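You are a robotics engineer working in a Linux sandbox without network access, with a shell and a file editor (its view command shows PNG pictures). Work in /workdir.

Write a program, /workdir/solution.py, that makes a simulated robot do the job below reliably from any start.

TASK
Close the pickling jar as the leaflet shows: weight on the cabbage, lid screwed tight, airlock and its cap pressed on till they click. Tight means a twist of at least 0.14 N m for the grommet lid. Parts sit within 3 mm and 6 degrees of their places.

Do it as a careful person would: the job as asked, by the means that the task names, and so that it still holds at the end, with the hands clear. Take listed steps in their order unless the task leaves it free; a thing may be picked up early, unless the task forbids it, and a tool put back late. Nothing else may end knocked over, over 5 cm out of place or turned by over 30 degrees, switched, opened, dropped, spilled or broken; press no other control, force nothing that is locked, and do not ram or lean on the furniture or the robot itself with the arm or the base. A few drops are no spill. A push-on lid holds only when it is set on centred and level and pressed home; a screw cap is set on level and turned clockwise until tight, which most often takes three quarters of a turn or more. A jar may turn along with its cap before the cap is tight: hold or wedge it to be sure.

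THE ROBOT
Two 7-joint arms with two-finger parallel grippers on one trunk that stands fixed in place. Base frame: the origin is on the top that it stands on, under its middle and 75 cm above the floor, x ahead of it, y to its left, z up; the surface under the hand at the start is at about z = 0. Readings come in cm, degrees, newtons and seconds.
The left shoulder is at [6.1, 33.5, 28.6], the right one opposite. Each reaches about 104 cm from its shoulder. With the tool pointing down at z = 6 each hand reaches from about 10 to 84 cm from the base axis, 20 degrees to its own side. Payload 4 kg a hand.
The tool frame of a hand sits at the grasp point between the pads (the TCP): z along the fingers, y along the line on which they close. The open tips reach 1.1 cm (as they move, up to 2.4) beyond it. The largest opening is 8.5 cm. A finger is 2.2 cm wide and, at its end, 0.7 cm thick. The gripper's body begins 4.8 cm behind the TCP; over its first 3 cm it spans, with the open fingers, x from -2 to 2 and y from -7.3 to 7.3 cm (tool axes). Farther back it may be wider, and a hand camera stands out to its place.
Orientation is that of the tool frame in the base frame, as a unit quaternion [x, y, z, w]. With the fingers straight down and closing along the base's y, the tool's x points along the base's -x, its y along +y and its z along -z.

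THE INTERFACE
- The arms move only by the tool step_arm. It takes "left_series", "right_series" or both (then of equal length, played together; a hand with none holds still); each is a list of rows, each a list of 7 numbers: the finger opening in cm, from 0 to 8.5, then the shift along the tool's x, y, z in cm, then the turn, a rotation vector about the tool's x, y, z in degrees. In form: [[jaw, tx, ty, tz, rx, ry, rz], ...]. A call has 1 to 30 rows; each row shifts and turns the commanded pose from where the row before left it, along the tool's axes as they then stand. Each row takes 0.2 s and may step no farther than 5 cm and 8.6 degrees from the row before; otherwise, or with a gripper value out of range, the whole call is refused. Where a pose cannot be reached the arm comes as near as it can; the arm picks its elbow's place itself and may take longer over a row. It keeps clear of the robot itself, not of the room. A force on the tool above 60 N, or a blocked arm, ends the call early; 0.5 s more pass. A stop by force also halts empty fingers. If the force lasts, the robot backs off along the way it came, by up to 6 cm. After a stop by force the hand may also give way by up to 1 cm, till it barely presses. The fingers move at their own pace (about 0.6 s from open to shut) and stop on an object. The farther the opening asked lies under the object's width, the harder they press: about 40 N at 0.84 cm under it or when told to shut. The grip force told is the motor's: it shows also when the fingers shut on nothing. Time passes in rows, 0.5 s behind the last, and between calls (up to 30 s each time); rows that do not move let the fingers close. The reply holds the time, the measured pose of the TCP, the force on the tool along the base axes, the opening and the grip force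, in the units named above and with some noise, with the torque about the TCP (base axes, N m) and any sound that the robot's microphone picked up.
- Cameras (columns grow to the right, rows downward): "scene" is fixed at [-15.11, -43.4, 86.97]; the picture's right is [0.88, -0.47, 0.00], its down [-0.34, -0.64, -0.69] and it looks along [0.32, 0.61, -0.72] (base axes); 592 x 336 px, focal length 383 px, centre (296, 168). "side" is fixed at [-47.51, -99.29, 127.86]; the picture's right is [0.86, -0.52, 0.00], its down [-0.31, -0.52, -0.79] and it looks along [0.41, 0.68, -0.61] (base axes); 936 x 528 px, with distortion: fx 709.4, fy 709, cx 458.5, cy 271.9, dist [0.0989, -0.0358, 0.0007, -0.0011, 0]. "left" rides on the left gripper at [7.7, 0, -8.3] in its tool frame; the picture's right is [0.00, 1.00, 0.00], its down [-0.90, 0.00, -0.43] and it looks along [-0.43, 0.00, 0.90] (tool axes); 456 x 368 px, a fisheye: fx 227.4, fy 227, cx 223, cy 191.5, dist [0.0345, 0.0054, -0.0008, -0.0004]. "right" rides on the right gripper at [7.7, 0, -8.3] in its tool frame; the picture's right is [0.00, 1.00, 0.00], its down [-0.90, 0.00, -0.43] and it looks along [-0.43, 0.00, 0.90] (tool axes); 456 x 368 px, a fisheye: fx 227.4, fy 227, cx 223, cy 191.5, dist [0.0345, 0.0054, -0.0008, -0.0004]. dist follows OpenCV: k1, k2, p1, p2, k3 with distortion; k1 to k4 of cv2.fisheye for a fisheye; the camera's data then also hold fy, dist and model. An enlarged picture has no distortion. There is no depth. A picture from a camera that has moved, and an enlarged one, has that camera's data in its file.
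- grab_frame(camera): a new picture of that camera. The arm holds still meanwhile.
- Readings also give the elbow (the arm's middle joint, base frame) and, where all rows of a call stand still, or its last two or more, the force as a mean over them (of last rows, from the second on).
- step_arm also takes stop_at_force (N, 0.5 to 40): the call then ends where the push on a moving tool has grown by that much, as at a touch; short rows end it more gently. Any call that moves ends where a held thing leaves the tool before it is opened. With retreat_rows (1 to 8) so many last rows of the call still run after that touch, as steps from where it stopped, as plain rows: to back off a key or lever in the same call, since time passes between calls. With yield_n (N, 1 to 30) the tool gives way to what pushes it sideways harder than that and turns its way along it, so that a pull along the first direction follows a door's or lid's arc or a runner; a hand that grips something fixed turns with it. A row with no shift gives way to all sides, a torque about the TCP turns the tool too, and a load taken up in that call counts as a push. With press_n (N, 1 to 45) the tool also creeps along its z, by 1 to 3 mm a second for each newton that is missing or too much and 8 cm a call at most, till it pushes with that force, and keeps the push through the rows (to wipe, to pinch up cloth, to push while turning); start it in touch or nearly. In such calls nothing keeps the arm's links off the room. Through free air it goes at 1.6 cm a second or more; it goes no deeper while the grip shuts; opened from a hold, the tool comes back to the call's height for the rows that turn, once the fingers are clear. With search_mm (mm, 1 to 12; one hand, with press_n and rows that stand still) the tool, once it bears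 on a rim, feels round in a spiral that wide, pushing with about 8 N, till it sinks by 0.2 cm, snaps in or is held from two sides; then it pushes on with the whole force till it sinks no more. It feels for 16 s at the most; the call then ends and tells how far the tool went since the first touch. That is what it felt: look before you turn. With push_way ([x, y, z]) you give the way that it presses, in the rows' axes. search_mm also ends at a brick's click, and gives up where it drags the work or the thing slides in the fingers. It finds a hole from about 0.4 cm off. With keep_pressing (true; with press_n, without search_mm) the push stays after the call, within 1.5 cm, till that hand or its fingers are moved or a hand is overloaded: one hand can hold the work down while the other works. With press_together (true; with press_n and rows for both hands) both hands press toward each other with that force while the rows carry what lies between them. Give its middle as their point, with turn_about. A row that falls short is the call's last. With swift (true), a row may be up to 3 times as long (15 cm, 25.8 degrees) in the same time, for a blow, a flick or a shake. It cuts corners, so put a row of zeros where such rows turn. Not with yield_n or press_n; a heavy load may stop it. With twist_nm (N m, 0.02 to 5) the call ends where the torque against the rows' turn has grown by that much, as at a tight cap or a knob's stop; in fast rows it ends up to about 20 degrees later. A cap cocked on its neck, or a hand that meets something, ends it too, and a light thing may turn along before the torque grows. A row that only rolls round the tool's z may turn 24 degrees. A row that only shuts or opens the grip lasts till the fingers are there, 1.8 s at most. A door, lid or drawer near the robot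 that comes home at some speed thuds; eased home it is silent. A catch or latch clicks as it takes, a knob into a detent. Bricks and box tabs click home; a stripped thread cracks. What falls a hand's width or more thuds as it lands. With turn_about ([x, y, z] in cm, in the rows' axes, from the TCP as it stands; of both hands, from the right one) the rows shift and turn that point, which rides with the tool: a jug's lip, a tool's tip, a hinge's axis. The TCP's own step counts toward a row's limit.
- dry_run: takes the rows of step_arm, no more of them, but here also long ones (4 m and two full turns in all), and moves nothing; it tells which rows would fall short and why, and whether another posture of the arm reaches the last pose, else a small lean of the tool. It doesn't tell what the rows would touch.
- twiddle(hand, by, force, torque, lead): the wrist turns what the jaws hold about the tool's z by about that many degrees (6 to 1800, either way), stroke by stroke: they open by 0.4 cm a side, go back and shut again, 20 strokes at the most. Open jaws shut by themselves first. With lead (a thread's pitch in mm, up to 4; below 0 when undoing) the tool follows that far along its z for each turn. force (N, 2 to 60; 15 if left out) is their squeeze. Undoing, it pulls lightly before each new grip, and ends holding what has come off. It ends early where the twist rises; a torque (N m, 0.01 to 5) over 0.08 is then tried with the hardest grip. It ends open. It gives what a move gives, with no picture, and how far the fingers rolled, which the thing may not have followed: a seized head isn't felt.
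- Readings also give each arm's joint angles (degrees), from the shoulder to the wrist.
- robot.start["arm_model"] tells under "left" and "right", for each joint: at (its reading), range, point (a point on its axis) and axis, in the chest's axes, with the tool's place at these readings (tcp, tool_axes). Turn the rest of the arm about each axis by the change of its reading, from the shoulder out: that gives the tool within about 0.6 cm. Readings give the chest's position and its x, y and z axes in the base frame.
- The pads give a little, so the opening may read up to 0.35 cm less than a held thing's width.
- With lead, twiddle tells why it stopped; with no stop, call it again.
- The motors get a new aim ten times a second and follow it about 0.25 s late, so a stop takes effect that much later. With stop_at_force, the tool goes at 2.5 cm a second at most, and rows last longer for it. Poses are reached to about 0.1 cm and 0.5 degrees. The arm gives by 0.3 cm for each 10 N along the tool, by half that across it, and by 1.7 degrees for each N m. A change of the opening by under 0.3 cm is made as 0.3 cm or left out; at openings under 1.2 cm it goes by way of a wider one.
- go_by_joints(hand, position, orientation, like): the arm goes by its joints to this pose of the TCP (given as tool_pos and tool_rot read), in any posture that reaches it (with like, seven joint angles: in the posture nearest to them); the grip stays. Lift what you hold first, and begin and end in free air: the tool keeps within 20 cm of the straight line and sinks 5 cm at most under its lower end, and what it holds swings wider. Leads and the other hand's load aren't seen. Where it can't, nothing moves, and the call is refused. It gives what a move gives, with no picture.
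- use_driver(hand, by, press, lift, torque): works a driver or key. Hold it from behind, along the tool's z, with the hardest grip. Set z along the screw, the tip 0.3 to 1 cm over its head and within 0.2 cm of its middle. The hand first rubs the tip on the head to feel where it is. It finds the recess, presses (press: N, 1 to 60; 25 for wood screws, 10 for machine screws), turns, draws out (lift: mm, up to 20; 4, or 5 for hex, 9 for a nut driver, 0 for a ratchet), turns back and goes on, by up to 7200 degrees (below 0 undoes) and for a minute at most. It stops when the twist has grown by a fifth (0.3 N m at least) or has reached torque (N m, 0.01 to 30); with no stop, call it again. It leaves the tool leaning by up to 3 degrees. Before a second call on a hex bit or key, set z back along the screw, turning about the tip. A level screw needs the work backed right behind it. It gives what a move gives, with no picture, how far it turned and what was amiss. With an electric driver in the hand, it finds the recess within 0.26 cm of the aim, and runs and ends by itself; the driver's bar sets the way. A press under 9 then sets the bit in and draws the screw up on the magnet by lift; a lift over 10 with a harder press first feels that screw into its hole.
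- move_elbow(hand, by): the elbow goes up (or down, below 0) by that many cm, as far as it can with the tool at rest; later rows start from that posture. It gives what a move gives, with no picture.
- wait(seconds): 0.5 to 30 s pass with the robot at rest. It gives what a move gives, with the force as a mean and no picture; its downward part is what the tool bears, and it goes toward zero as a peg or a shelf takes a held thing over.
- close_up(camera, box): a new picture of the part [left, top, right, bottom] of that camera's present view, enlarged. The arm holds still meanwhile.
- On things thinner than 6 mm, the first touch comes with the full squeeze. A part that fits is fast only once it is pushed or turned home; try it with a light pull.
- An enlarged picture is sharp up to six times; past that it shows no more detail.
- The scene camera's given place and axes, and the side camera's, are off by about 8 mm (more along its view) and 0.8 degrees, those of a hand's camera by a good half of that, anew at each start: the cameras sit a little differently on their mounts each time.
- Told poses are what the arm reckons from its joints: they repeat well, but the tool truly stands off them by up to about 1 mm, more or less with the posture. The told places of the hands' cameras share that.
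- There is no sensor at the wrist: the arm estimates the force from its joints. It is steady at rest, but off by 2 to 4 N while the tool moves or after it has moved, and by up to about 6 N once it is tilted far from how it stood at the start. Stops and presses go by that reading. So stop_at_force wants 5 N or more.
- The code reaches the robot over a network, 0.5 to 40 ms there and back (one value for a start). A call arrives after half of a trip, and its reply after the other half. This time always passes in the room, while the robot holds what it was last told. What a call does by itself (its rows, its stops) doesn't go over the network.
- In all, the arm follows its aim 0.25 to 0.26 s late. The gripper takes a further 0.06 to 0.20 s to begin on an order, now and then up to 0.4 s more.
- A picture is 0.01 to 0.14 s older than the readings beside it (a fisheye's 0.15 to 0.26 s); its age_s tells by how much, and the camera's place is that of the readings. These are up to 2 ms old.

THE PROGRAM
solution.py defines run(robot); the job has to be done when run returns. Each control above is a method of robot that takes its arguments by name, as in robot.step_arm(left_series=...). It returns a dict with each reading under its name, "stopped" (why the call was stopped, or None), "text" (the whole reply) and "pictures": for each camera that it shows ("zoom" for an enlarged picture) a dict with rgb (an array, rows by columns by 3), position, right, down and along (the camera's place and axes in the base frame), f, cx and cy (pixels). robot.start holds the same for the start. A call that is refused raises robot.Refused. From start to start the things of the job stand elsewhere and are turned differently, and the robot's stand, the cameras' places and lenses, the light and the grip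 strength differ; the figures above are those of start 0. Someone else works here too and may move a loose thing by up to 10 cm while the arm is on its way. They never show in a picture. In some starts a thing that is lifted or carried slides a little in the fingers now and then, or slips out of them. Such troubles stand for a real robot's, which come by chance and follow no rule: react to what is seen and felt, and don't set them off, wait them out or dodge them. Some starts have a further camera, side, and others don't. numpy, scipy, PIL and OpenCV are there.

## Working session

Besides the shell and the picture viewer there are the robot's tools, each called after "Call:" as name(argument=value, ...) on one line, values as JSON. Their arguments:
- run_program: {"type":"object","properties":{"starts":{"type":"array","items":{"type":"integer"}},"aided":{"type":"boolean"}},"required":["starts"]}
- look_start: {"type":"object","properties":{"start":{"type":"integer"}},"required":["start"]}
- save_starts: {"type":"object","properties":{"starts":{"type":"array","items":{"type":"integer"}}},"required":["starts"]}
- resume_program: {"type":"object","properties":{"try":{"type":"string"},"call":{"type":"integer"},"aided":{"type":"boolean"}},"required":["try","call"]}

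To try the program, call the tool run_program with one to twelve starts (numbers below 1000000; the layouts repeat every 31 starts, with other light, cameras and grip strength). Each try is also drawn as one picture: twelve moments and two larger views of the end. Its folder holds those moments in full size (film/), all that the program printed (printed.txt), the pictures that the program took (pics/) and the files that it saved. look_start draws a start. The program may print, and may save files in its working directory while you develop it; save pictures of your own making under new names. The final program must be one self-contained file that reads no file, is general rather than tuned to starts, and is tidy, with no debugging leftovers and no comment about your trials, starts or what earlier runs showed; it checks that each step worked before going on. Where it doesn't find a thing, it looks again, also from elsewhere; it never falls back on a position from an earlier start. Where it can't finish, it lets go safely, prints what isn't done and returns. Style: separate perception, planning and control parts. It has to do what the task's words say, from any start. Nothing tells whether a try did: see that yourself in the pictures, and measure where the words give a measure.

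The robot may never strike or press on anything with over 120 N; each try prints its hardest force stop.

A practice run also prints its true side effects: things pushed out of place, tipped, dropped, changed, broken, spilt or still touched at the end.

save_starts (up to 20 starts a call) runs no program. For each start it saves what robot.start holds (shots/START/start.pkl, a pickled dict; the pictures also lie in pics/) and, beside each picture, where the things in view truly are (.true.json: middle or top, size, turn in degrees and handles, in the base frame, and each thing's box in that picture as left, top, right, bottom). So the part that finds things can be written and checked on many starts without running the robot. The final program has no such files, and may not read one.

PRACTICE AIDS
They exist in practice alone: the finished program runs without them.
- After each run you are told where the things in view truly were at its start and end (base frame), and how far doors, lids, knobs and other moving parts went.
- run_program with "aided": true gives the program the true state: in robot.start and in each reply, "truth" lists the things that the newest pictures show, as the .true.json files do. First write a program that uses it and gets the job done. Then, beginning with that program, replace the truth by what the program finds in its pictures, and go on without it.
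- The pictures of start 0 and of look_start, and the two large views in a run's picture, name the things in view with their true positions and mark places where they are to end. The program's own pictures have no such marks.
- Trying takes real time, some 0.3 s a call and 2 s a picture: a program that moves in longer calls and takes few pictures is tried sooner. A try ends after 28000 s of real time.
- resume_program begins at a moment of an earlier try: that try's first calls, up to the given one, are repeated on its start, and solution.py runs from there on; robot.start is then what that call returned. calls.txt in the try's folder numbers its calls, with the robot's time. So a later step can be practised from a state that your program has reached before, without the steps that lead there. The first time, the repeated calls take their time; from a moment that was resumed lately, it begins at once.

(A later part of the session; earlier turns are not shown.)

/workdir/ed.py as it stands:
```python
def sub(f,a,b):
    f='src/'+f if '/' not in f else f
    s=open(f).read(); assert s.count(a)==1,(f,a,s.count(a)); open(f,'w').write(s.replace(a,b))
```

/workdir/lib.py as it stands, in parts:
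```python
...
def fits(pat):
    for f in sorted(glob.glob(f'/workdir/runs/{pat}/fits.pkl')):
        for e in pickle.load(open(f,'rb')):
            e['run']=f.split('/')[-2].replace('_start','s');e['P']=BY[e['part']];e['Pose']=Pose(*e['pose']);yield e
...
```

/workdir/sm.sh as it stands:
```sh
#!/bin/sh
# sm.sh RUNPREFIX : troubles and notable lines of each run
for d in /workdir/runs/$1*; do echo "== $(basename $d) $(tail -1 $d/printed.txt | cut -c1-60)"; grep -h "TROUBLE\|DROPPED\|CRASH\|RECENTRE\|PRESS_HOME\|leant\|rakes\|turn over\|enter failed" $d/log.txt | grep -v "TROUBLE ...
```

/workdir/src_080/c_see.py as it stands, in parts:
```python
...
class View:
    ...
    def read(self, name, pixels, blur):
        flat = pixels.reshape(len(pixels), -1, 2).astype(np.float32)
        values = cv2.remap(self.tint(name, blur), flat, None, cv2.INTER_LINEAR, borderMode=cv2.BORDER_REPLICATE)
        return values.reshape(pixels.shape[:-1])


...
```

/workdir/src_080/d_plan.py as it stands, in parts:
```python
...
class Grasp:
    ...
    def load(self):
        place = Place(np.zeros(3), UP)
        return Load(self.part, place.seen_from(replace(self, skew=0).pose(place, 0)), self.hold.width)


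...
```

Call:
run_program(starts=[2015,2016,2017,2018,2019,2020,2021,2022,2023,2024,2025,2026], aided=true)

```text
start 2015: the program ran to its end; ended at 516 s after 335 calls; force stops 0; side effects: none; picture: runs/080_start2015/film.png
truly, at the start (base frame, cm): pickling jar middle [22.0, 2.0, 7.8], turned -90.0 degrees; pickle weight middle [35.1, 20.9, 2.9], turned 92.0 degrees; float bell middle [12.7, 4.8, 3.7], turned -115.0 degrees; grommet lid middle [23.8, 18.2, 2.9], turned -10.0 degrees; airlock cup middle [12.6, 16.4, 2.8], turned -85.0 degrees; vent cap middle [22.2, -21.1, 2.1], turned 43.0 degrees; nutcracker lever middle [40.8, 60.0, 19.6], turned to -95.0 degrees (shut -95.0, open 0.0); pickling leaflet middle [50.5, 3.0, 13.3], turned -90.0 degrees; butter churn crank middle [72.0, 63.1, 23.7], turned to -0.0 degrees (shut 0.0, open 360.0); pastry dough middle [57.1, 44.0, 3.3]; pickling board middle [25.5, 3.0, 2.1], turned -90.0 degrees; scrap cup middle [55.0, 59.5, 3.0], turned 180.0 degrees; pastry board middle [57.0, 40.0, 0.8], turned 180.0 degrees; masa ball middle [50.1, 29.9, 3.3]; masa ball middle [59.1, 28.9, 3.3]; walnut middle [48.8, 68.9, 1.9], turned 1.0 degrees
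truly, at the end (base frame, cm): pickling jar middle [22.2, 2.1, 7.8], turned -91.0 degrees; pickle weight middle [22.2, 2.1, 12.1], turned 61.0 degrees; float bell middle [22.1, 2.1, 20.7], turned -115.0 degrees; grommet lid middle [22.2, 2.1, 15.1], turned 149.0 degrees; airlock cup middle [22.2, 2.1, 18.7], turned 48.0 degrees; vent cap middle [22.2, 2.1, 23.3], turned -27.0 degrees; cherry stoner plunger middle [27.0, 79.0, 18.7], slid to -0.0 (shut 0.0, open 3.4); pickling board middle [25.5, 3.0, 2.1], turned -90.0 degrees; nutcracker lever middle [40.8, 60.0, 19.6], turned to -95.0 degrees (shut -95.0, open 0.0); pickling leaflet middle [50.5, 3.0, 13.3], turned -90.0 degrees
truly, parts that move: nutcracker lever turns from -95 (shut) to 0 (open) degrees: -95 at the start, -95 to -95 on the way, -95 at the end; butter churn crank turns from 0 (shut) to 360 (open) degrees: -0 at the start, -0 to -0 on the way, -0 at the end; cherry stoner plunger slides from 0 (shut) to 34 (open) mm: -0 at the start, -0 to -0 on the way, -0 at the end
Trouble: the fingers met something on the way to the airlock cup
Trouble: the airlock cup is not quite where it was seen
The jar is closed.

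start 2016: the program ran to its end; ended at 723 s after 438 calls; force stops 0; side effects: none; picture: runs/080_start2016/film.png
truly, at the start (base frame, cm): pickling jar middle [26.7, -32.1, 7.8], turned -89.0 degrees; pickle weight middle [30.1, -45.1, 2.9], turned -103.0 degrees; float bell middle [22.6, -51.1, 3.7], turned 92.0 degrees; grommet lid middle [29.8, -19.1, 2.9], turned -131.0 degrees; airlock cup middle [19.2, -18.3, 2.8], turned -179.0 degrees; vent cap middle [29.0, -54.1, 2.1], turned -34.0 degrees; bean jug middle [52.0, -62.1, 4.3], turned -90.0 degrees; nutcracker lever middle [45.8, 25.0, 19.6], turned to -95.0 degrees (shut -95.0, open 0.0); masa ball middle [55.1, -5.1, 3.3]; pickling leaflet middle [55.7, -32.4, 13.3], turned -89.0 degrees; masa ball middle [64.1, -6.1, 3.3]; pastry dough middle [62.0, 9.0, 3.3]; pastry board middle [62.0, 5.0, 0.8], turned 180.0 degrees; pickling board middle [30.2, -31.0, 2.1], turned -89.0 degrees
truly, at the end (base frame, cm): pickling jar middle [26.8, -32.1, 7.8], turned -89.0 degrees; pickle weight middle [26.9, -32.1, 12.1], turned -13.0 degrees; float bell middle [26.9, -32.1, 20.7], turned 164.0 degrees; grommet lid middle [26.8, -32.1, 15.1], turned 79.0 degrees; airlock cup middle [26.8, -32.1, 18.7], turned -100.0 degrees; vent cap middle [26.8, -32.1, 23.3], turned 47.0 degrees; pickling board middle [30.2, -31.0, 2.1], turned -89.0 degrees; cherry stoner plunger middle [32.0, 44.0, 18.7], slid to -0.0 (shut 0.0, open 3.4); pickling leaflet middle [55.7, -32.4, 13.3], turned -89.0 degrees
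truly, parts that move: nutcracker lever turns from -95 (shut) to 0 (open) degrees: -95 at the start, -95 to -95 on the way, -95 at the end; cherry stoner plunger slides from 0 (shut) to 34 (open) mm: -0 at the start, -0 to -0 on the way, -0 at the end
Trouble: the weight does not stay in the middle
The jar is closed.

start 2017: the program ran to its end; ended at 492 s after 314 calls; force stops 0; side effects: none; picture: runs/080_start2017/film.png
truly, at the start (base frame, cm): pickling jar middle [22.0, -3.0, 7.8], turned -90.0 degrees; pickle weight middle [28.4, -17.9, 2.9], turned -162.0 degrees; float bell middle [12.7, 3.4, 3.7], turned 96.0 degrees; grommet lid middle [33.2, 18.2, 2.9], turned -130.0 degrees; airlock cup middle [21.5, 12.7, 2.8], turned -103.0 degrees; vent cap middle [12.3, -11.1, 2.1], turned -81.0 degrees; pickling leaflet middle [50.5, -2.0, 13.3], turned -90.0 degrees; masa ball middle [50.1, 24.9, 3.3]; nutcracker lever middle [40.8, 55.0, 19.6], turned to -95.0 degrees (shut -95.0, open 0.0); masa ball middle [59.1, 23.9, 3.3]; pickling board middle [25.5, -2.0, 2.1], turned -90.0 degrees; pastry dough middle [57.1, 39.0, 3.3]; pastry board middle [57.0, 35.0, 0.8], turned 180.0 degrees; bean jug middle [47.0, -32.1, 4.3], turned -90.0 degrees
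truly, at the end (base frame, cm): pickling jar middle [22.0, -2.8, 7.8], turned -91.0 degrees; pickle weight middle [22.0, -2.8, 12.1], turned -93.0 degrees; float bell middle [22.0, -2.9, 20.7], turned 120.0 degrees; grommet lid middle [22.0, -2.8, 15.1], turned 28.0 degrees; airlock cup middle [22.0, -2.8, 18.7], turned -60.0 degrees; vent cap middle [22.0, -2.8, 23.3], turned -78.0 degrees; cherry stoner plunger middle [27.0, 74.0, 18.7], slid to -0.0 (shut 0.0, open 3.4); pickling board middle [25.5, -2.0, 2.1], turned -90.0 degrees; nutcracker lever middle [40.8, 55.0, 19.6], turned to -95.0 degrees (shut -95.0, open 0.0); pickling leaflet middle [50.5, -2.0, 13.3], turned -90.0 degrees
truly, parts that move: nutcracker lever turns from -95 (shut) to 0 (open) degrees: -95 at the start, -95 to -95 on the way, -95 at the end; cherry stoner plunger slides from 0 (shut) to 34 (open) mm: -0 at the start, -0 to -0 on the way, -0 at the end
The jar is closed.

start 2018: the program ran to its end; ended at 475 s after 314 calls; force stops 0; side effects: none; picture: runs/080_start2018/film.png
truly, at the start (base frame, cm): pickling jar middle [22.0, 2.0, 7.8], turned -90.0 degrees; pickle weight middle [29.0, -17.9, 2.9], turned 27.0 degrees; float bell middle [21.3, -13.5, 3.7], turned -121.0 degrees; grommet lid middle [27.8, 15.5, 2.9], turned 119.0 degrees; airlock cup middle [12.3, 19.8, 2.8], turned -75.0 degrees; vent cap middle [13.1, -17.1, 2.1], turned 50.0 degrees; bean jug middle [47.0, -27.1, 4.3], turned -90.0 degrees; pickling leaflet middle [50.6, 2.0, 13.3], turned -90.0 degrees; masa ball middle [50.1, 29.9, 3.3]; masa ball middle [59.1, 28.9, 3.3]; pickling board middle [25.5, 3.0, 2.1], turned -90.0 degrees; nutcracker lever middle [40.8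, 60.0, 19.6], turned to -95.0 degrees (shut -95.0, open 0.0); pastry dough middle [57.1, 44.0, 3.3]; pastry board middle [57.0, 40.0, 0.8], turned 180.0 degrees
truly, at the end (base frame, cm): pickling jar middle [22.1, 2.1, 7.8], turned -93.0 degrees; pickle weight middle [22.2, 2.3, 12.1], turned -5.0 degrees; float bell middle [22.1, 2.2, 20.7], turned -86.0 degrees; grommet lid middle [22.1, 2.1, 15.1], turned -73.0 degrees; airlock cup middle [22.1, 2.1, 18.7], turned -60.0 degrees; vent cap middle [22.1, 2.1, 23.3], turned 131.0 degrees; cherry stoner plunger middle [27.0, 79.0, 18.7], slid to -0.0 (shut 0.0, open 3.4); pickling board middle [25.5, 3.0, 2.1], turned -90.0 degrees; nutcracker lever middle [40.8, 60.0, 19.6], turned to -95.0 degrees (shut -95.0, open 0.0); pickling leaflet middle [50.6, 2.0, 13.3], turned -90.0 degrees
truly, parts that move: nutcracker lever turns from -95 (shut) to 0 (open) degrees: -95 at the start, -95 to -95 on the way, -95 at the end; cherry stoner plunger slides from 0 (shut) to 34 (open) mm: -0 at the start, -0 to -0 on the way, -0 at the end
The jar is closed.

start 2019: the program ran to its end; ended at 589 s after 335 calls; force stops 0; side effects: none; picture: runs/080_start2019/film.png
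truly, at the start (base frame, cm): pickling jar middle [22.0, -38.0, 7.8], turned -90.0 degrees; pickle weight middle [28.4, -50.0, 2.9], turned 71.0 degrees; float bell middle [29.1, -59.3, 3.7], turned -58.0 degrees; grommet lid middle [28.8, -21.3, 2.9], turned 103.0 degrees; airlock cup middle [20.1, -15.7, 2.8], turned 86.0 degrees; vent cap middle [13.1, -46.8, 2.1], turned -11.0 degrees; nutcracker lever middle [40.8, 20.0, 19.6], turned to -95.0 degrees (shut -95.0, open 0.0); masa ball middle [50.1, -10.1, 3.3]; pastry dough middle [57.0, 4.0, 3.3]; masa ball middle [59.1, -11.1, 3.3]; pastry board middle [57.0, 0.0, 0.8], turned 180.0 degrees; butter churn crank middle [72.0, 23.1, 23.7], turned to -0.0 degrees (shut 0.0, open 360.0); rolling pin middle [74.0, 1.0, 2.8], turned -90.0 degrees; scrap cup middle [55.0, 19.5, 3.0], turned 180.0 degrees; pickling leaflet middle [52.0, -37.3, 13.3], turned -91.0 degrees; bean jug middle [47.0, -67.1, 4.3], turned -90.0 degrees
truly, at the end (base frame, cm): pickling jar middle [22.0, -38.0, 7.8], turned -89.0 degrees; pickle weight middle [22.0, -38.0, 12.1], turned 53.0 degrees; float bell middle [22.0, -38.1, 20.7], turned 16.0 degrees; grommet lid middle [22.0, -38.0, 15.1], turned -129.0 degrees; airlock cup middle [22.0, -38.0, 18.7], turned 60.0 degrees; vent cap middle [22.0, -38.0, 23.3], turned 0.0 degrees; pickling board middle [25.5, -37.0, 2.1], turned -90.0 degrees; pickling leaflet middle [52.0, -37.3, 13.3], turned -91.0 degrees; cherry stoner plunger middle [27.0, 39.0, 18.7], slid to -0.0 (shut 0.0, open 3.4)
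truly, parts that move: nutcracker lever turns from -95 (shut) to 0 (open) degrees: -95 at the start, -95 to -95 on the way, -95 at the end; butter churn crank turns from 0 (shut) to 360 (open) degrees: -0 at the start, -0 to -0 on the way, -0 at the end; cherry stoner plunger slides from 0 (shut) to 34 (open) mm: -0 at the start, -0 to -0 on the way, -0 at the end
The jar is closed.

start 2020: the program ran to its end; ended at 741 s after 394 calls; force stops 0; side effects: none; picture: runs/080_start2020/film.png
truly, at the start (base frame, cm): pickling jar middle [26.8, -32.3, 7.8], turned -90.0 degrees; pickle weight middle [32.4, -45.8, 2.9], turned 69.0 degrees; float bell middle [18.9, -53.6, 3.7], turned 14.0 degrees; grommet lid middle [36.5, -19.5, 2.9], turned -116.0 degrees; airlock cup middle [21.5, -18.0, 2.8], turned -93.0 degrees; vent cap middle [26.8, -54.3, 2.1], turned 54.0 degrees; nutcracker lever middle [45.8, 25.0, 19.6], turned to -95.0 degrees (shut -95.0, open 0.0); masa ball middle [55.1, -5.1, 3.3]; bean jug middle [52.0, -62.1, 4.3], turned -90.0 degrees; pastry dough middle [62.0, 9.0, 3.3]; masa ball middle [64.1, -6.1, 3.3]; pickling leaflet middle [59.6, -32.6, 13.3], turned -88.0 degrees; pickling board middle [30.3, -31.3, 2.1], turned -90.0 degrees; pastry board middle [62.0, 5.0, 0.8], turned 180.0 degrees
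truly, at the end (base frame, cm): pickling jar middle [26.9, -32.3, 7.8], turned -93.0 degrees; pickle weight middle [26.9, -32.2, 12.1], turned 145.0 degrees; float bell middle [27.0, -32.3, 20.7], turned 127.0 degrees; grommet lid middle [26.9, -32.3, 15.1], turned 101.0 degrees; airlock cup middle [26.9, -32.3, 18.7], turned 80.0 degrees; vent cap middle [26.9, -32.3, 23.3], turned 154.0 degrees; pickling board middle [30.3, -31.3, 2.1], turned -90.0 degrees; cherry stoner plunger middle [32.0, 44.0, 18.7], slid to -0.0 (shut 0.0, open 3.4); pickling leaflet middle [59.6, -32.6, 13.3], turned -88.0 degrees
truly, parts that move: nutcracker lever turns from -95 (shut) to 0 (open) degrees: -95 at the start, -95 to -95 on the way, -95 at the end; cherry stoner plunger slides from 0 (shut) to 34 (open) mm: -0 at the start, -0 to -0 on the way, -0 at the end
Trouble: the arm cannot bring the airlock cup to the jar
Trouble: the arm cannot bring the airlock cup to the jar
The jar is closed.

start 2021: the program ran to its end; ended at 905 s after 541 calls; force stops 0; side effects: none; picture: runs/080_start2021/film.png
truly, at the start (base frame, cm): pickling jar middle [26.9, -32.7, 7.8], turned -90.0 degrees; pickle weight middle [39.9, -32.7, 2.9], turned 142.0 degrees; float bell middle [18.0, -35.0, 3.7], turned 1.0 degrees; grommet lid middle [29.8, -17.9, 2.9], turned 160.0 degrees; airlock cup middle [20.2, -19.7, 2.8], turned -180.0 degrees; vent cap middle [26.3, -48.3, 2.1], turned -80.0 degrees; nutcracker lever middle [45.8, 25.0, 19.6], turned to -95.0 degrees (shut -95.0, open 0.0); pickling leaflet middle [55.5, -32.0, 13.3], turned -90.0 degrees; masa ball middle [55.1, -5.1, 3.3]; bean jug middle [52.0, -62.1, 4.3], turned -90.0 degrees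; masa ball middle [64.1, -6.1, 3.3]; pastry dough middle [62.0, 9.0, 3.3]; pickling board middle [30.4, -31.7, 2.1], turned -90.0 degrees; pastry board middle [62.0, 5.0, 0.8], turned 180.0 degrees
truly, at the end (base frame, cm): pickling jar middle [26.9, -32.6, 7.8], turned -90.0 degrees; pickle weight middle [26.8, -32.7, 12.1], turned 103.0 degrees; float bell middle [27.1, -32.6, 20.7], turned 56.0 degrees; grommet lid middle [26.9, -32.6, 15.1], turned -8.0 degrees; airlock cup middle [26.9, -32.6, 18.7], turned 140.0 degrees; vent cap middle [26.9, -32.6, 23.3], turned -29.0 degrees; pickling board middle [30.4, -31.7, 2.1], turned -90.0 degrees; cherry stoner plunger middle [32.0, 44.0, 18.7], slid to -0.0 (shut 0.0, open 3.4); pickling leaflet middle [55.5, -32.0, 13.3], turned -90.0 degrees
truly, parts that move: nutcracker lever turns from -95 (shut) to 0 (open) degrees: -95 at the start, -95 to -95 on the way, -95 at the end; cherry stoner plunger slides from 0 (shut) to 34 (open) mm: -0 at the start, -0 to -0 on the way, -0 at the end
Trouble: the lid is no longer in the fingers
The jar is closed.

start 2022: the program ran to its end; ended at 470 s after 313 calls; force stops 0; side effects: none; picture: runs/080_start2022/film.png
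truly, at the start (base frame, cm): pickling jar middle [22.0, 2.0, 7.8], turned -90.0 degrees; pickle weight middle [32.8, -16.9, 2.9], turned 147.0 degrees; float bell middle [18.5, 18.6, 3.7], turned -23.0 degrees; grommet lid middle [29.2, 16.3, 2.9], turned 83.0 degrees; airlock cup middle [15.5, 13.4, 2.8], turned -107.0 degrees; vent cap middle [20.9, -16.8, 2.1], turned 90.0 degrees; nutcracker lever middle [40.8, 60.0, 19.6], turned to -95.0 degrees (shut -95.0, open 0.0); pickling leaflet middle [54.1, 2.8, 13.3], turned -89.0 degrees; pickling board middle [25.5, 3.0, 2.1], turned -90.0 degrees; pastry dough middle [57.1, 44.0, 3.3]; nutcracker middle [28.5, 60.0, 3.4], turned -90.0 degrees; masa ball middle [50.1, 29.9, 3.3]; cherry stoner plunger middle [27.0, 79.0, 18.7], slid to -0.0 (shut 0.0, open 3.4); bean jug middle [47.0, -27.1, 4.3], turned -90.0 degrees; scrap cup middle [55.0, 59.5, 3.0], turned 180.0 degrees; pastry board middle [57.0, 40.0, 0.8], turned 180.0 degrees
truly, at the end (base frame, cm): pickling jar middle [22.0, 2.2, 7.8], turned -93.0 degrees; pickle weight middle [22.1, 2.1, 12.1], turned 115.0 degrees; float bell middle [22.0, 2.2, 20.7], turned -13.0 degrees; grommet lid middle [22.0, 2.2, 15.1], turned -89.0 degrees; airlock cup middle [22.0, 2.2, 18.7], turned -60.0 degrees; vent cap middle [22.0, 2.2, 23.3], turned 72.0 degrees; cherry stoner plunger middle [27.0, 79.0, 18.7], slid to -0.0 (shut 0.0, open 3.4); pickling board middle [25.5, 3.0, 2.1], turned -90.0 degrees; nutcracker lever middle [40.8, 60.0, 19.6], turned to -95.0 degrees (shut -95.0, open 0.0); pickling leaflet middle [54.1, 2.8, 13.3], turned -89.0 degrees
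truly, parts that move: nutcracker lever turns from -95 (shut) to 0 (open) degrees: -95 at the start, -95 to -95 on the way, -95 at the end; cherry stoner plunger slides from 0 (shut) to 34 (open) mm: -0 at the start, -0 to -0 on the way, -0 at the end; butter churn crank turns from 0 (shut) to 360 (open) degrees: -0 at the start, -0 to -0 on the way, -0 at the end
The jar is closed.

start 2023: the program ran to its end; ended at 556 s after 357 calls; force stops 0; side effects: none; picture: runs/080_start2023/film.png
truly, at the start (base frame, cm): pickling jar middle [22.0, -3.0, 7.8], turned -90.0 degrees; pickle weight middle [27.9, -23.9, 2.9], turned -32.0 degrees; float bell middle [18.3, 10.9, 3.7], turned -101.0 degrees; grommet lid middle [33.4, 17.4, 2.9], turned 32.0 degrees; airlock cup middle [20.9, 22.0, 2.8], turned -157.0 degrees; vent cap middle [10.9, -23.5, 1.7], turned 68.0 degrees; nutcracker lever middle [40.8, 55.0, 19.6], turned to -95.0 degrees (shut -95.0, open 0.0); pastry dough middle [57.1, 39.0, 3.3]; masa ball middle [50.1, 24.9, 3.3]; pastry board middle [57.0, 35.0, 0.8], turned 180.0 degrees; pickling leaflet middle [50.5, -2.0, 13.3], turned -90.0 degrees; butter churn crank middle [72.0, 58.1, 23.7], turned to -0.0 degrees (shut 0.0, open 360.0); masa ball middle [59.1, 23.9, 3.3]; scrap cup middle [55.0, 54.5, 3.0], turned 180.0 degrees; rolling pin middle [74.0, 36.0, 2.8], turned -90.0 degrees; pickling board middle [25.5, -2.0, 2.1], turned -90.0 degrees
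truly, at the end (base frame, cm): pickling jar middle [22.0, -2.9, 7.8], turned -90.0 degrees; pickle weight middle [22.0, -2.8, 12.1], turned -3.0 degrees; float bell middle [22.0, -2.8, 20.7], turned -116.0 degrees; grommet lid middle [22.0, -2.9, 15.1], turned -159.0 degrees; airlock cup middle [22.0, -2.9, 18.7], turned -41.0 degrees; vent cap middle [22.0, -2.9, 23.3], turned 107.0 degrees; pickling board middle [25.5, -2.0, 2.1], turned -90.0 degrees; pickling leaflet middle [50.5, -2.0, 13.3], turned -90.0 degrees
truly, parts that move: nutcracker lever turns from -95 (shut) to 0 (open) degrees: -95 at the start, -95 to -95 on the way, -95 at the end; butter churn crank turns from 0 (shut) to 360 (open) degrees: -0 at the start, -0 to -0 on the way, -0 at the end; cherry stoner plunger slides from 0 (shut) to 34 (open) mm: -0 at the start, -0 to -0 on the way, -0 at the end
Trouble: the vent cap is not quite where it was seen
The jar is closed.

start 2024: the program ran to its end; ended at 727 s after 410 calls; force stops 0; side effects: none; picture: runs/080_start2024/film.png
truly, at the start (base frame, cm): pickling jar middle [22.0, -38.0, 7.8], turned -90.0 degrees; pickle weight middle [31.8, -56.1, 2.9], turned -95.0 degrees; float bell middle [13.7, -28.9, 3.7], turned -49.0 degrees; grommet lid middle [22.9, -15.9, 2.9], turned 46.0 degrees; airlock cup middle [13.5, -7.8, 1.7], turned 84.0 degrees; vent cap middle [11.2, -48.0, 1.8], turned 15.0 degrees; pickling leaflet middle [52.6, -38.1, 13.3], turned -90.0 degrees; nutcracker lever middle [40.8, 20.0, 19.6], turned to -95.0 degrees (shut -95.0, open 0.0); bean jug middle [47.0, -67.1, 4.3], turned -90.0 degrees; masa ball middle [50.1, -10.1, 3.3]; pickling board middle [25.5, -37.0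, 2.1], turned -90.0 degrees; masa ball middle [59.1, -11.1, 3.3]; pastry dough middle [57.0, 4.0, 3.3]; pastry board middle [57.0, 0.0, 0.8], turned 180.0 degrees; butter churn crank middle [72.0, 23.1, 23.7], turned to -0.0 degrees (shut 0.0, open 360.0)
truly, at the end (base frame, cm): pickling jar middle [21.9, -38.1, 7.8], turned -90.0 degrees; pickle weight middle [22.0, -38.3, 12.1], turned -153.0 degrees; float bell middle [22.0, -38.1, 20.7], turned -24.0 degrees; grommet lid middle [21.9, -38.1, 15.1], turned 176.0 degrees; airlock cup middle [21.9, -38.1, 18.7], turned 0.0 degrees; vent cap middle [21.9, -38.1, 23.3], turned 116.0 degrees; pickling board middle [25.5, -37.0, 2.1], turned -90.0 degrees; cherry stoner plunger middle [27.0, 39.0, 18.7], slid to -0.0 (shut 0.0, open 3.4); pickling leaflet middle [52.6, -38.1, 13.3], turned -90.0 degrees
truly, parts that move: nutcracker lever turns from -95 (shut) to 0 (open) degrees: -95 at the start, -95 to -95 on the way, -95 at the end; butter churn crank turns from 0 (shut) to 360 (open) degrees: -0 at the start, -0 to -0 on the way, -0 at the end; cherry stoner plunger slides from 0 (shut) to 34 (open) mm: -0 at the start, -0 to -0 on the way, -0 at the end
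The jar is closed.

start 2025: the program ran to its end; ended at 732 s after 423 calls; force stops 0; side effects: none; picture: runs/080_start2025/film.png
truly, at the start (base frame, cm): pickling jar middle [26.9, -23.4, 7.8], turned -91.0 degrees; pickle weight middle [39.0, -30.1, 2.9], turned 143.0 degrees; float bell middle [18.5, -42.8, 3.7], turned -113.0 degrees; grommet lid middle [39.3, -16.2, 2.9], turned -84.0 degrees; airlock cup middle [25.9, 2.6, 2.8], turned 84.0 degrees; vent cap middle [24.6, -33.4, 2.1], turned 115.0 degrees; pickling leaflet middle [55.5, -22.0, 13.3], turned -90.0 degrees; bean jug middle [52.0, -52.1, 4.3], turned -90.0 degrees; masa ball middle [55.1, 4.9, 3.3]; masa ball middle [64.1, 3.9, 3.3]; pickling board middle [30.4, -22.5, 2.1], turned -91.0 degrees; pastry board middle [62.0, 15.0, 0.8], turned 180.0 degrees; pastry dough middle [62.1, 19.0, 3.3]; nutcracker lever middle [45.8, 35.0, 19.6], turned to -95.0 degrees (shut -95.0, open 0.0)
truly, at the end (base frame, cm): pickling jar middle [27.0, -23.4, 7.8], turned -94.0 degrees; pickle weight middle [27.0, -23.4, 12.1], turned 99.0 degrees; float bell middle [27.0, -23.5, 20.7], turned -134.0 degrees; grommet lid middle [27.0, -23.4, 15.1], turned 171.0 degrees; airlock cup middle [27.0, -23.4, 18.7], turned -59.0 degrees; vent cap middle [27.0, -23.4, 23.3], turned 116.0 degrees; cherry stoner plunger middle [32.0, 54.0, 18.7], slid to -0.0 (shut 0.0, open 3.4); pickling board middle [30.4, -22.5, 2.1], turned -91.0 degrees; pickling leaflet middle [55.5, -22.0, 13.3], turned -90.0 degrees
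truly, parts that move: nutcracker lever turns from -95 (shut) to 0 (open) degrees: -95 at the start, -95 to -95 on the way, -95 at the end; cherry stoner plunger slides from 0 (shut) to 34 (open) mm: -0 at the start, -0 to -0 on the way, -0 at the end
Trouble: the fingers did not close on the lid
Trouble: the lid is not quite where it was seen
Trouble: the airlock cup is not quite where it was seen
The jar is closed.

start 2026: the program ran to its end; ended at 873 s after 467 calls; force stops 0; side effects: none; picture: runs/080_start2026/film.png
truly, at the start (base frame, cm): pickling jar middle [27.0, -33.0, 7.8], turned -90.0 degrees; pickle weight middle [30.6, -49.4, 2.9], turned -53.0 degrees; float bell middle [13.9, -30.3, 1.0], turned -91.0 degrees; grommet lid middle [29.8, -20.6, 2.9], turned 123.0 degrees; airlock cup middle [15.4, -5.2, 1.7], turned -143.0 degrees; vent cap middle [16.0, -50.8, 1.8], turned 54.0 degrees; nutcracker lever middle [45.8, 25.0, 19.6], turned to -95.0 degrees (shut -95.0, open 0.0); masa ball middle [55.1, -5.1, 3.3]; masa ball middle [64.1, -6.1, 3.3]; pastry dough middle [62.0, 9.0, 3.3]; pastry board middle [62.0, 5.0, 0.8], turned 180.0 degrees; pickling leaflet middle [55.5, -32.0, 13.3], turned -90.0 degrees; bean jug middle [52.0, -62.1, 4.3], turned -90.0 degrees; butter churn crank middle [77.0, 28.1, 23.7], turned to -0.0 degrees (shut 0.0, open 360.0); pickling board middle [30.5, -32.0, 2.1], turned -90.0 degrees; rolling pin middle [79.0, 6.0, 2.8], turned -90.0 degrees
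truly, at the end (base frame, cm): pickling jar middle [27.0, -33.0, 7.8], turned -90.0 degrees; pickle weight middle [26.9, -33.0, 12.1], turned 0.0 degrees; float bell middle [26.9, -33.0, 20.7], turned -38.0 degrees; grommet lid middle [27.0, -33.0, 15.1], turned -17.0 degrees; airlock cup middle [27.0, -33.0, 18.7], turned 116.0 degrees; vent cap middle [27.0, -33.0, 23.3], turned 151.0 degrees; pickling board middle [30.5, -32.0, 2.1], turned -90.0 degrees; cherry stoner plunger middle [32.0, 44.0, 18.7], slid to -0.0 (shut 0.0, open 3.4); pickling leaflet middle [55.5, -32.0, 13.3], turned -90.0 degrees
truly, parts that move: nutcracker lever turns from -95 (shut) to 0 (open) degrees: -95 at the start, -95 to -95 on the way, -95 at the end; butter churn crank turns from 0 (shut) to 360 (open) degrees: -0 at the start, -0 to -0 on the way, -0 at the end; cherry stoner plunger slides from 0 (shut) to 34 (open) mm: -0 at the start, -0 to -0 on the way, -0 at the end
Trouble: the fingers did not close on the weight
Trouble: the weight is not quite where it was seen
The jar is closed.
```

```bash
cd /workdir; cat t28.py; python3 t28.py 080; ./sm.sh 080 | grep -v "^==.*closed.$" | head -50; grep -h "checked weight\|RECENTRE\|fit see weight.*offjar" runs/080_start2016/log.txt runs/080_start2018/log.txt runs/080_start2024/log.txt | sed -e 's/  */ /g' | cut -c1-140
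```

```text
import pickle,glob,sys,numpy as np
np.set_printoptions(precision=1,suppress=True,linewidth=220)
for d in sorted(sum((glob.glob('runs/%s*'%p) for p in sys.argv[1:]),[])):
    try: K=pickle.load(open(d+'/fits.pkl','rb'))
    except Exception as e: continue
    out=[];last=None
    for k in K:
        a=k['all']
        if 'pickle weight' in a and 'pickling jar' in a and abs(a['pickle weight'][0][2]-12.1)<0.2:
            o=np.round(np.subtract(a['pickle weight'][0],a['pickling jar'][0])[:2],1)+0
            j=np.array(a['pickling jar'][0][:2])
            key=(tuple(o),tuple(j))
            if key!=last: out.append('#%d%s %s j%s'%(k['n'],''.join(s[0] for s in sorted(k['seated'])),o,j))
            last=key
    print(d[5:],' | '.join(out))
080_start2015 #98w [0. 0.] j[22.  2.] | #134lw [0. 0.] j[22.1  2. ] | #178lw [0.1 0.1] j[22.1  2. ] | #259alw [0.1 0. ] j[22.1  2.1] | #334aflvw [0. 0.] j[22.2  2.1]
080_start2016 #106w [ 0.  -0.1] j[ 26.7 -32.1] | #130w [0.  0.2] j[ 26.7 -32.1] | #154w [0.1 0.2] j[ 26.7 -32.1] | #178w [0.1 0. ] j[ 26.7 -32.1] | #258lw [0.1 0. ] j[ 26.8 -32.1]
080_start2017 #99w [0. 0.] j[22. -3.] | #179lw [0.  0.1] j[21.9 -2.9] | #215alw [-0.1  0.1] j[22.  -2.9] | #292aflvw [0.  0.1] j[22.  -2.9] | #313aflvw [0. 0.] j[22.  -2.8]
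080_start2018 #97w [-0.1 -0.1] j[22.  2.] | #121w [0.  0.1] j[22.  2.] | #158lw [0.  0.2] j[22.1  1.9] | #202lw [0.1 0.1] j[22.1  2.1] | #313aflvw [0.1 0.2] j[22.1  2.1]
080_start2019 #115w [0. 0.] j[ 22. -38.] | #195lw [ 0.  -0.1] j[ 22.  -37.9] | #259alw [0. 0.] j[ 22. -38.]
080_start2020 #102w [-0.1  0.1] j[ 26.8 -32.3] | #138lw [0.  0.1] j[ 26.8 -32.3] | #182lw [0.  0.1] j[ 26.9 -32.3]
080_start2021 #140w [0.  0.1] j[ 26.9 -32.7] | #164w [0.1 0.1] j[ 26.9 -32.7] | #188w [-0.1  0. ] j[ 26.9 -32.7] | #305lw [-0.1 -0.1] j[ 26.9 -32.6]
080_start2022 #94w [ 0.  -0.1] j[22.  2.] | #118w [ 0.1 -0.1] j[22.  2.] | #198lw [ 0.1 -0.1] j[22.   2.2]
080_start2023 #99w [0. 0.] j[22. -3.] | #135lw [-0.1  0.1] j[22. -3.] | #179lw [0.  0.1] j[22.  -2.9]
080_start2024 #96w [ 0.  -0.1] j[ 22. -38.] | #120w [ 0.1 -0.1] j[ 22. -38.] | #156lw [ 0.  -0.2] j[ 22.  -38.1] | #200lw [ 0.  -0.3] j[ 22. -38.] | #238alw [ 0.  -0.2] j[ 21.9 -38.1] | #260alw [ 0.1 -0.2] j[ 21.9 -38.1]
080_start2025 #150w [0. 0.] j[ 26.9 -23.4] | #282lw [0. 0.] j[ 27.  -23.4]
080_start2026 #130w [0. 0.] j[ 27. -33.] | #466aflvw [-0.1  0. ] j[ 27. -33.]
#189 TROUBLE the fingers met something on the way to the airlock cup
#199 TROUBLE the airlock cup is not quite where it was seen
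#238 PRESS_HOME
#107 RECENTRE [ 0.04 -0.11 0. ]
#131 RECENTRE [-0.01 0.14 0. ]
#155 RECENTRE [0.1 0.16 0. ]
#172 TROUBLE the weight does not stay in the middle
#293 PRESS_HOME
#98 RECENTRE [-0.12 -0.12 0. ]
#237 PRESS_HOME
#247 enter failed [ 25.74 -31.22 23.94]
#247 TROUBLE the arm cannot bring the airlock cup to the jar
#264 enter failed [ 25.74 -31.22 23.94]
#264 TROUBLE the arm cannot bring the airlock cup to the jar
#141 RECENTRE [0.09 0.11 0. ]
#165 RECENTRE [0.13 0.15 0. ]
#204 TROUBLE the lid is no longer in the fingers
#360 enter failed [ 26.14 -31.45 24.37]
#387 PRESS_HOME
#478 RECENTRE [ 0.17 -0.11 0. ]
#95 RECENTRE [-0.02 -0.14 0. ]
#219 PRESS_HOME
#319 TROUBLE the vent cap is not quite where it was seen
#97 RECENTRE [ 0. -0.12 0. ]
#239 PRESS_HOME
#333 RECENTRE [ 0.02 -0.18 0. ]
#151 RECENTRE [-0.06 0.08 0. ]
#186 TROUBLE the fingers did not close on the lid
#196 TROUBLE the lid is not quite where it was seen
#289 TROUBLE the airlock cup is not quite where it was seen
#326 PRESS_HOME
#87 TROUBLE the fingers did not close on the weight
#97 TROUBLE the weight is not quite where it was seen
#276 rakes 5s [('left', 8.5, array([ 11.24, -29.43, 2.7 ]), array([ 11.24, -23.03, 2.7 ]), 1.7), ('right', 8.5
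#401 RECENTRE [-0.07 -0.23 0. ]
 197.9 241 #107 fit see weight q1.00 s0.84 [ 26.78 -32.23 10.34] t0.2 err [ 0.08 -0.03 0.04] true tilt 0 offjar [ 0. -0.1] r [0, -10, 1, 126
 197.9 241 #107 checked weight [ 0.04 -0.11 0. ]
 197.9 241 #107 RECENTRE [ 0.04 -0.11 0. ]
 226.0 273 #131 fit see weight q0.99 s0.84 [ 26.78 -31.95 10.34] t0.2 err [ 0.09 -0.05 0.04] true tilt 0 offjar [0. 0.2] r [-1, -12, 0, 127,
 226.0 273 #131 checked weight [-0.01 0.14 0. ]
 226.0 273 #131 RECENTRE [-0.01 0.14 0. ]
 254.5 306 #155 fit see weight q1.00 s0.84 [ 26.88 -31.95 10.34] t0.2 err [ 0.09 -0.05 0.04] true tilt 0 offjar [0.1 0.2] r [0, -12, 0, 127,
 254.5 306 #155 checked weight [0.1 0.16 0. ]
 254.5 306 #155 RECENTRE [0.1 0.16 0. ]
 280.8 337 #179 fit see weight q0.98 s0.85 [ 26.88 -32.19 10.34] t0.2 err [ 0.08 -0.08 0.04] true tilt 0 offjar [0.1 0. ] r [0, -12, 1, 127,
 280.8 337 #179 checked weight [ 0.09 -0.06 0. ]
 150.8 197 #98 fit see weight q1.00 s0.81 [21.89 1.87 10.33] t0.1 err [-0. -0.03 0.03] true tilt 0 offjar [-0.1 -0.1] r [64, 12, -3, 104, 1,
 150.8 197 #98 checked weight [-0.12 -0.12 0. ]
 150.8 197 #98 RECENTRE [-0.12 -0.12 0. ]
 178.1 231 #122 fit see weight q0.96 s0.84 [22.02 2.07 10.34] t0.2 err [ 0.02 -0.03 0.04] true tilt 0 offjar [0. 0.1] r [62, 12, -4, 103, 1,
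 178.1 231 #122 checked weight [0.01 0.06 0. ]
 179.4 222 #97 fit see weight q1.00 s0.85 [ 22.01 -38.16 10.31] t0.1 err [ 0.02 -0.06 0.01] true tilt 0 offjar [ 0. -0.1] r [-20, -19, 0, 13
 179.4 222 #97 checked weight [ 0. -0.12 0. ]
 179.4 222 #97 RECENTRE [ 0. -0.12 0. ]
 212.7 262 #121 fit see weight q1.00 s0.81 [ 22.09 -38.19 10.32] t0.2 err [-0.02 -0.09 0.02] true tilt 0 offjar [ 0.1 -0.1] r [-15, -15, -1,
 212.7 262 #121 checked weight [ 0.1 -0.09 0. ]
 610.2 818 #333 RECENTRE [ 0.02 -0.18 0. ]
```

```bash
cd /workdir; cat > t33.py <<'E'
import pickle,glob,sys,re,numpy as np
np.set_printoptions(precision=2,suppress=True,linewidth=220)
R=[];S=[]
for d in sorted(sum((glob.glob('runs/%s*'%p) for p in sys.argv[1:]),[])):
    try: K=pickle.load(open(d+'/fits.pkl','rb'));L=open(d+'/log.txt').read()
    except Exception as e: continue
    c=[np.array(m.split(),float)[:2] for m in re.findall(r'checked weight \[(.*?)\]',L)]
    o={}
    for k in K:
        a=k['all']
        if 'lid' in k['seated'] and 'airlock cup' in k['seated'] and 'pickle weight' in a: o[(tuple(a['pickle weight'][0]),tuple(a['pickling jar'][0]))]=np.subtract(a['pickle weight'][0],a['pickling jar'][0])[:2]
    S+=[(c[i],c[i+1]) for i in range(len(c)-1)]
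    if c and o:
        f=np.mean(list(o.values()),axis=0);R.append([len(c),*c[-1],*f,np.hypot(*c[-1]),np.hypot(*f),np.hypot(*(f-c[-1]))])
R=np.array(R);R=R[np.argsort(R[:,6])];print(len(R));print(R[-14:]);print('corr',np.corrcoef(R[:,5],R[:,6])[0,1],'rms',np.sqrt((R[:,5:]**2).mean(0)))
print('first-time',np.sqrt((R[R[:,0]==1,5:]**2).mean(0)),(R[:,0]==1).sum(),'recentred',np.sqrt((R[R[:,0]>1,5:]**2).mean(0)))
S=np.array(S);print(len(S),'after recentre',np.sort(np.hypot(*S[:,1].T)))
E
python3 t33.py 072 074 075 076 077 078 080
```

```text
37
[[ 1.   -0.   -0.03  0.    0.1   0.03  0.1   0.13]
 [ 1.    0.02 -0.08  0.   -0.1   0.08  0.1   0.03]
 [ 2.   -0.01 -0.01  0.1   0.    0.01  0.1   0.11]
 [ 1.    0.07  0.06  0.1   0.    0.09  0.1   0.07]
 [ 1.    0.02  0.03 -0.1   0.    0.04  0.1   0.12]
 [ 2.    0.02 -0.03  0.1  -0.05  0.04  0.11  0.08]
 [ 1.    0.08 -0.03  0.05 -0.1   0.09  0.11  0.08]
 [ 1.    0.02 -0.08  0.1  -0.07  0.08  0.12  0.08]
 [ 2.   -0.02 -0.   -0.1  -0.1   0.02  0.14  0.13]
 [ 4.   -0.16 -0.03 -0.1  -0.1   0.16  0.14  0.09]
 [ 2.    0.03 -0.14  0.1  -0.1   0.14  0.14  0.08]
 [ 2.    0.1  -0.05  0.15  0.    0.11  0.15  0.07]
 [ 2.    0.01  0.06  0.1   0.15  0.06  0.18  0.13]
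 [ 2.    0.1  -0.09  0.05 -0.2   0.13  0.21  0.12]]
corr 0.5791169169312727 rms [0.07 0.09 0.07]
first-time [0.06 0.07 0.07] 23 recentred [0.09 0.12 0.08]
20 after recentre [0.01 0.02 0.02 0.03 0.04 0.04 0.06 0.07 0.07 0.09 0.11 0.11 0.13 0.14 0.14 0.15 0.16 0.16 0.19 0.2 ]
```

```bash
cd /workdir; python3 -c "
from ed import sub
sub('f_job.py','self.allowance[part] + 0.04','self.allowance[part] + 0.02')"; ./build.sh log
```

```text
(no output)
```

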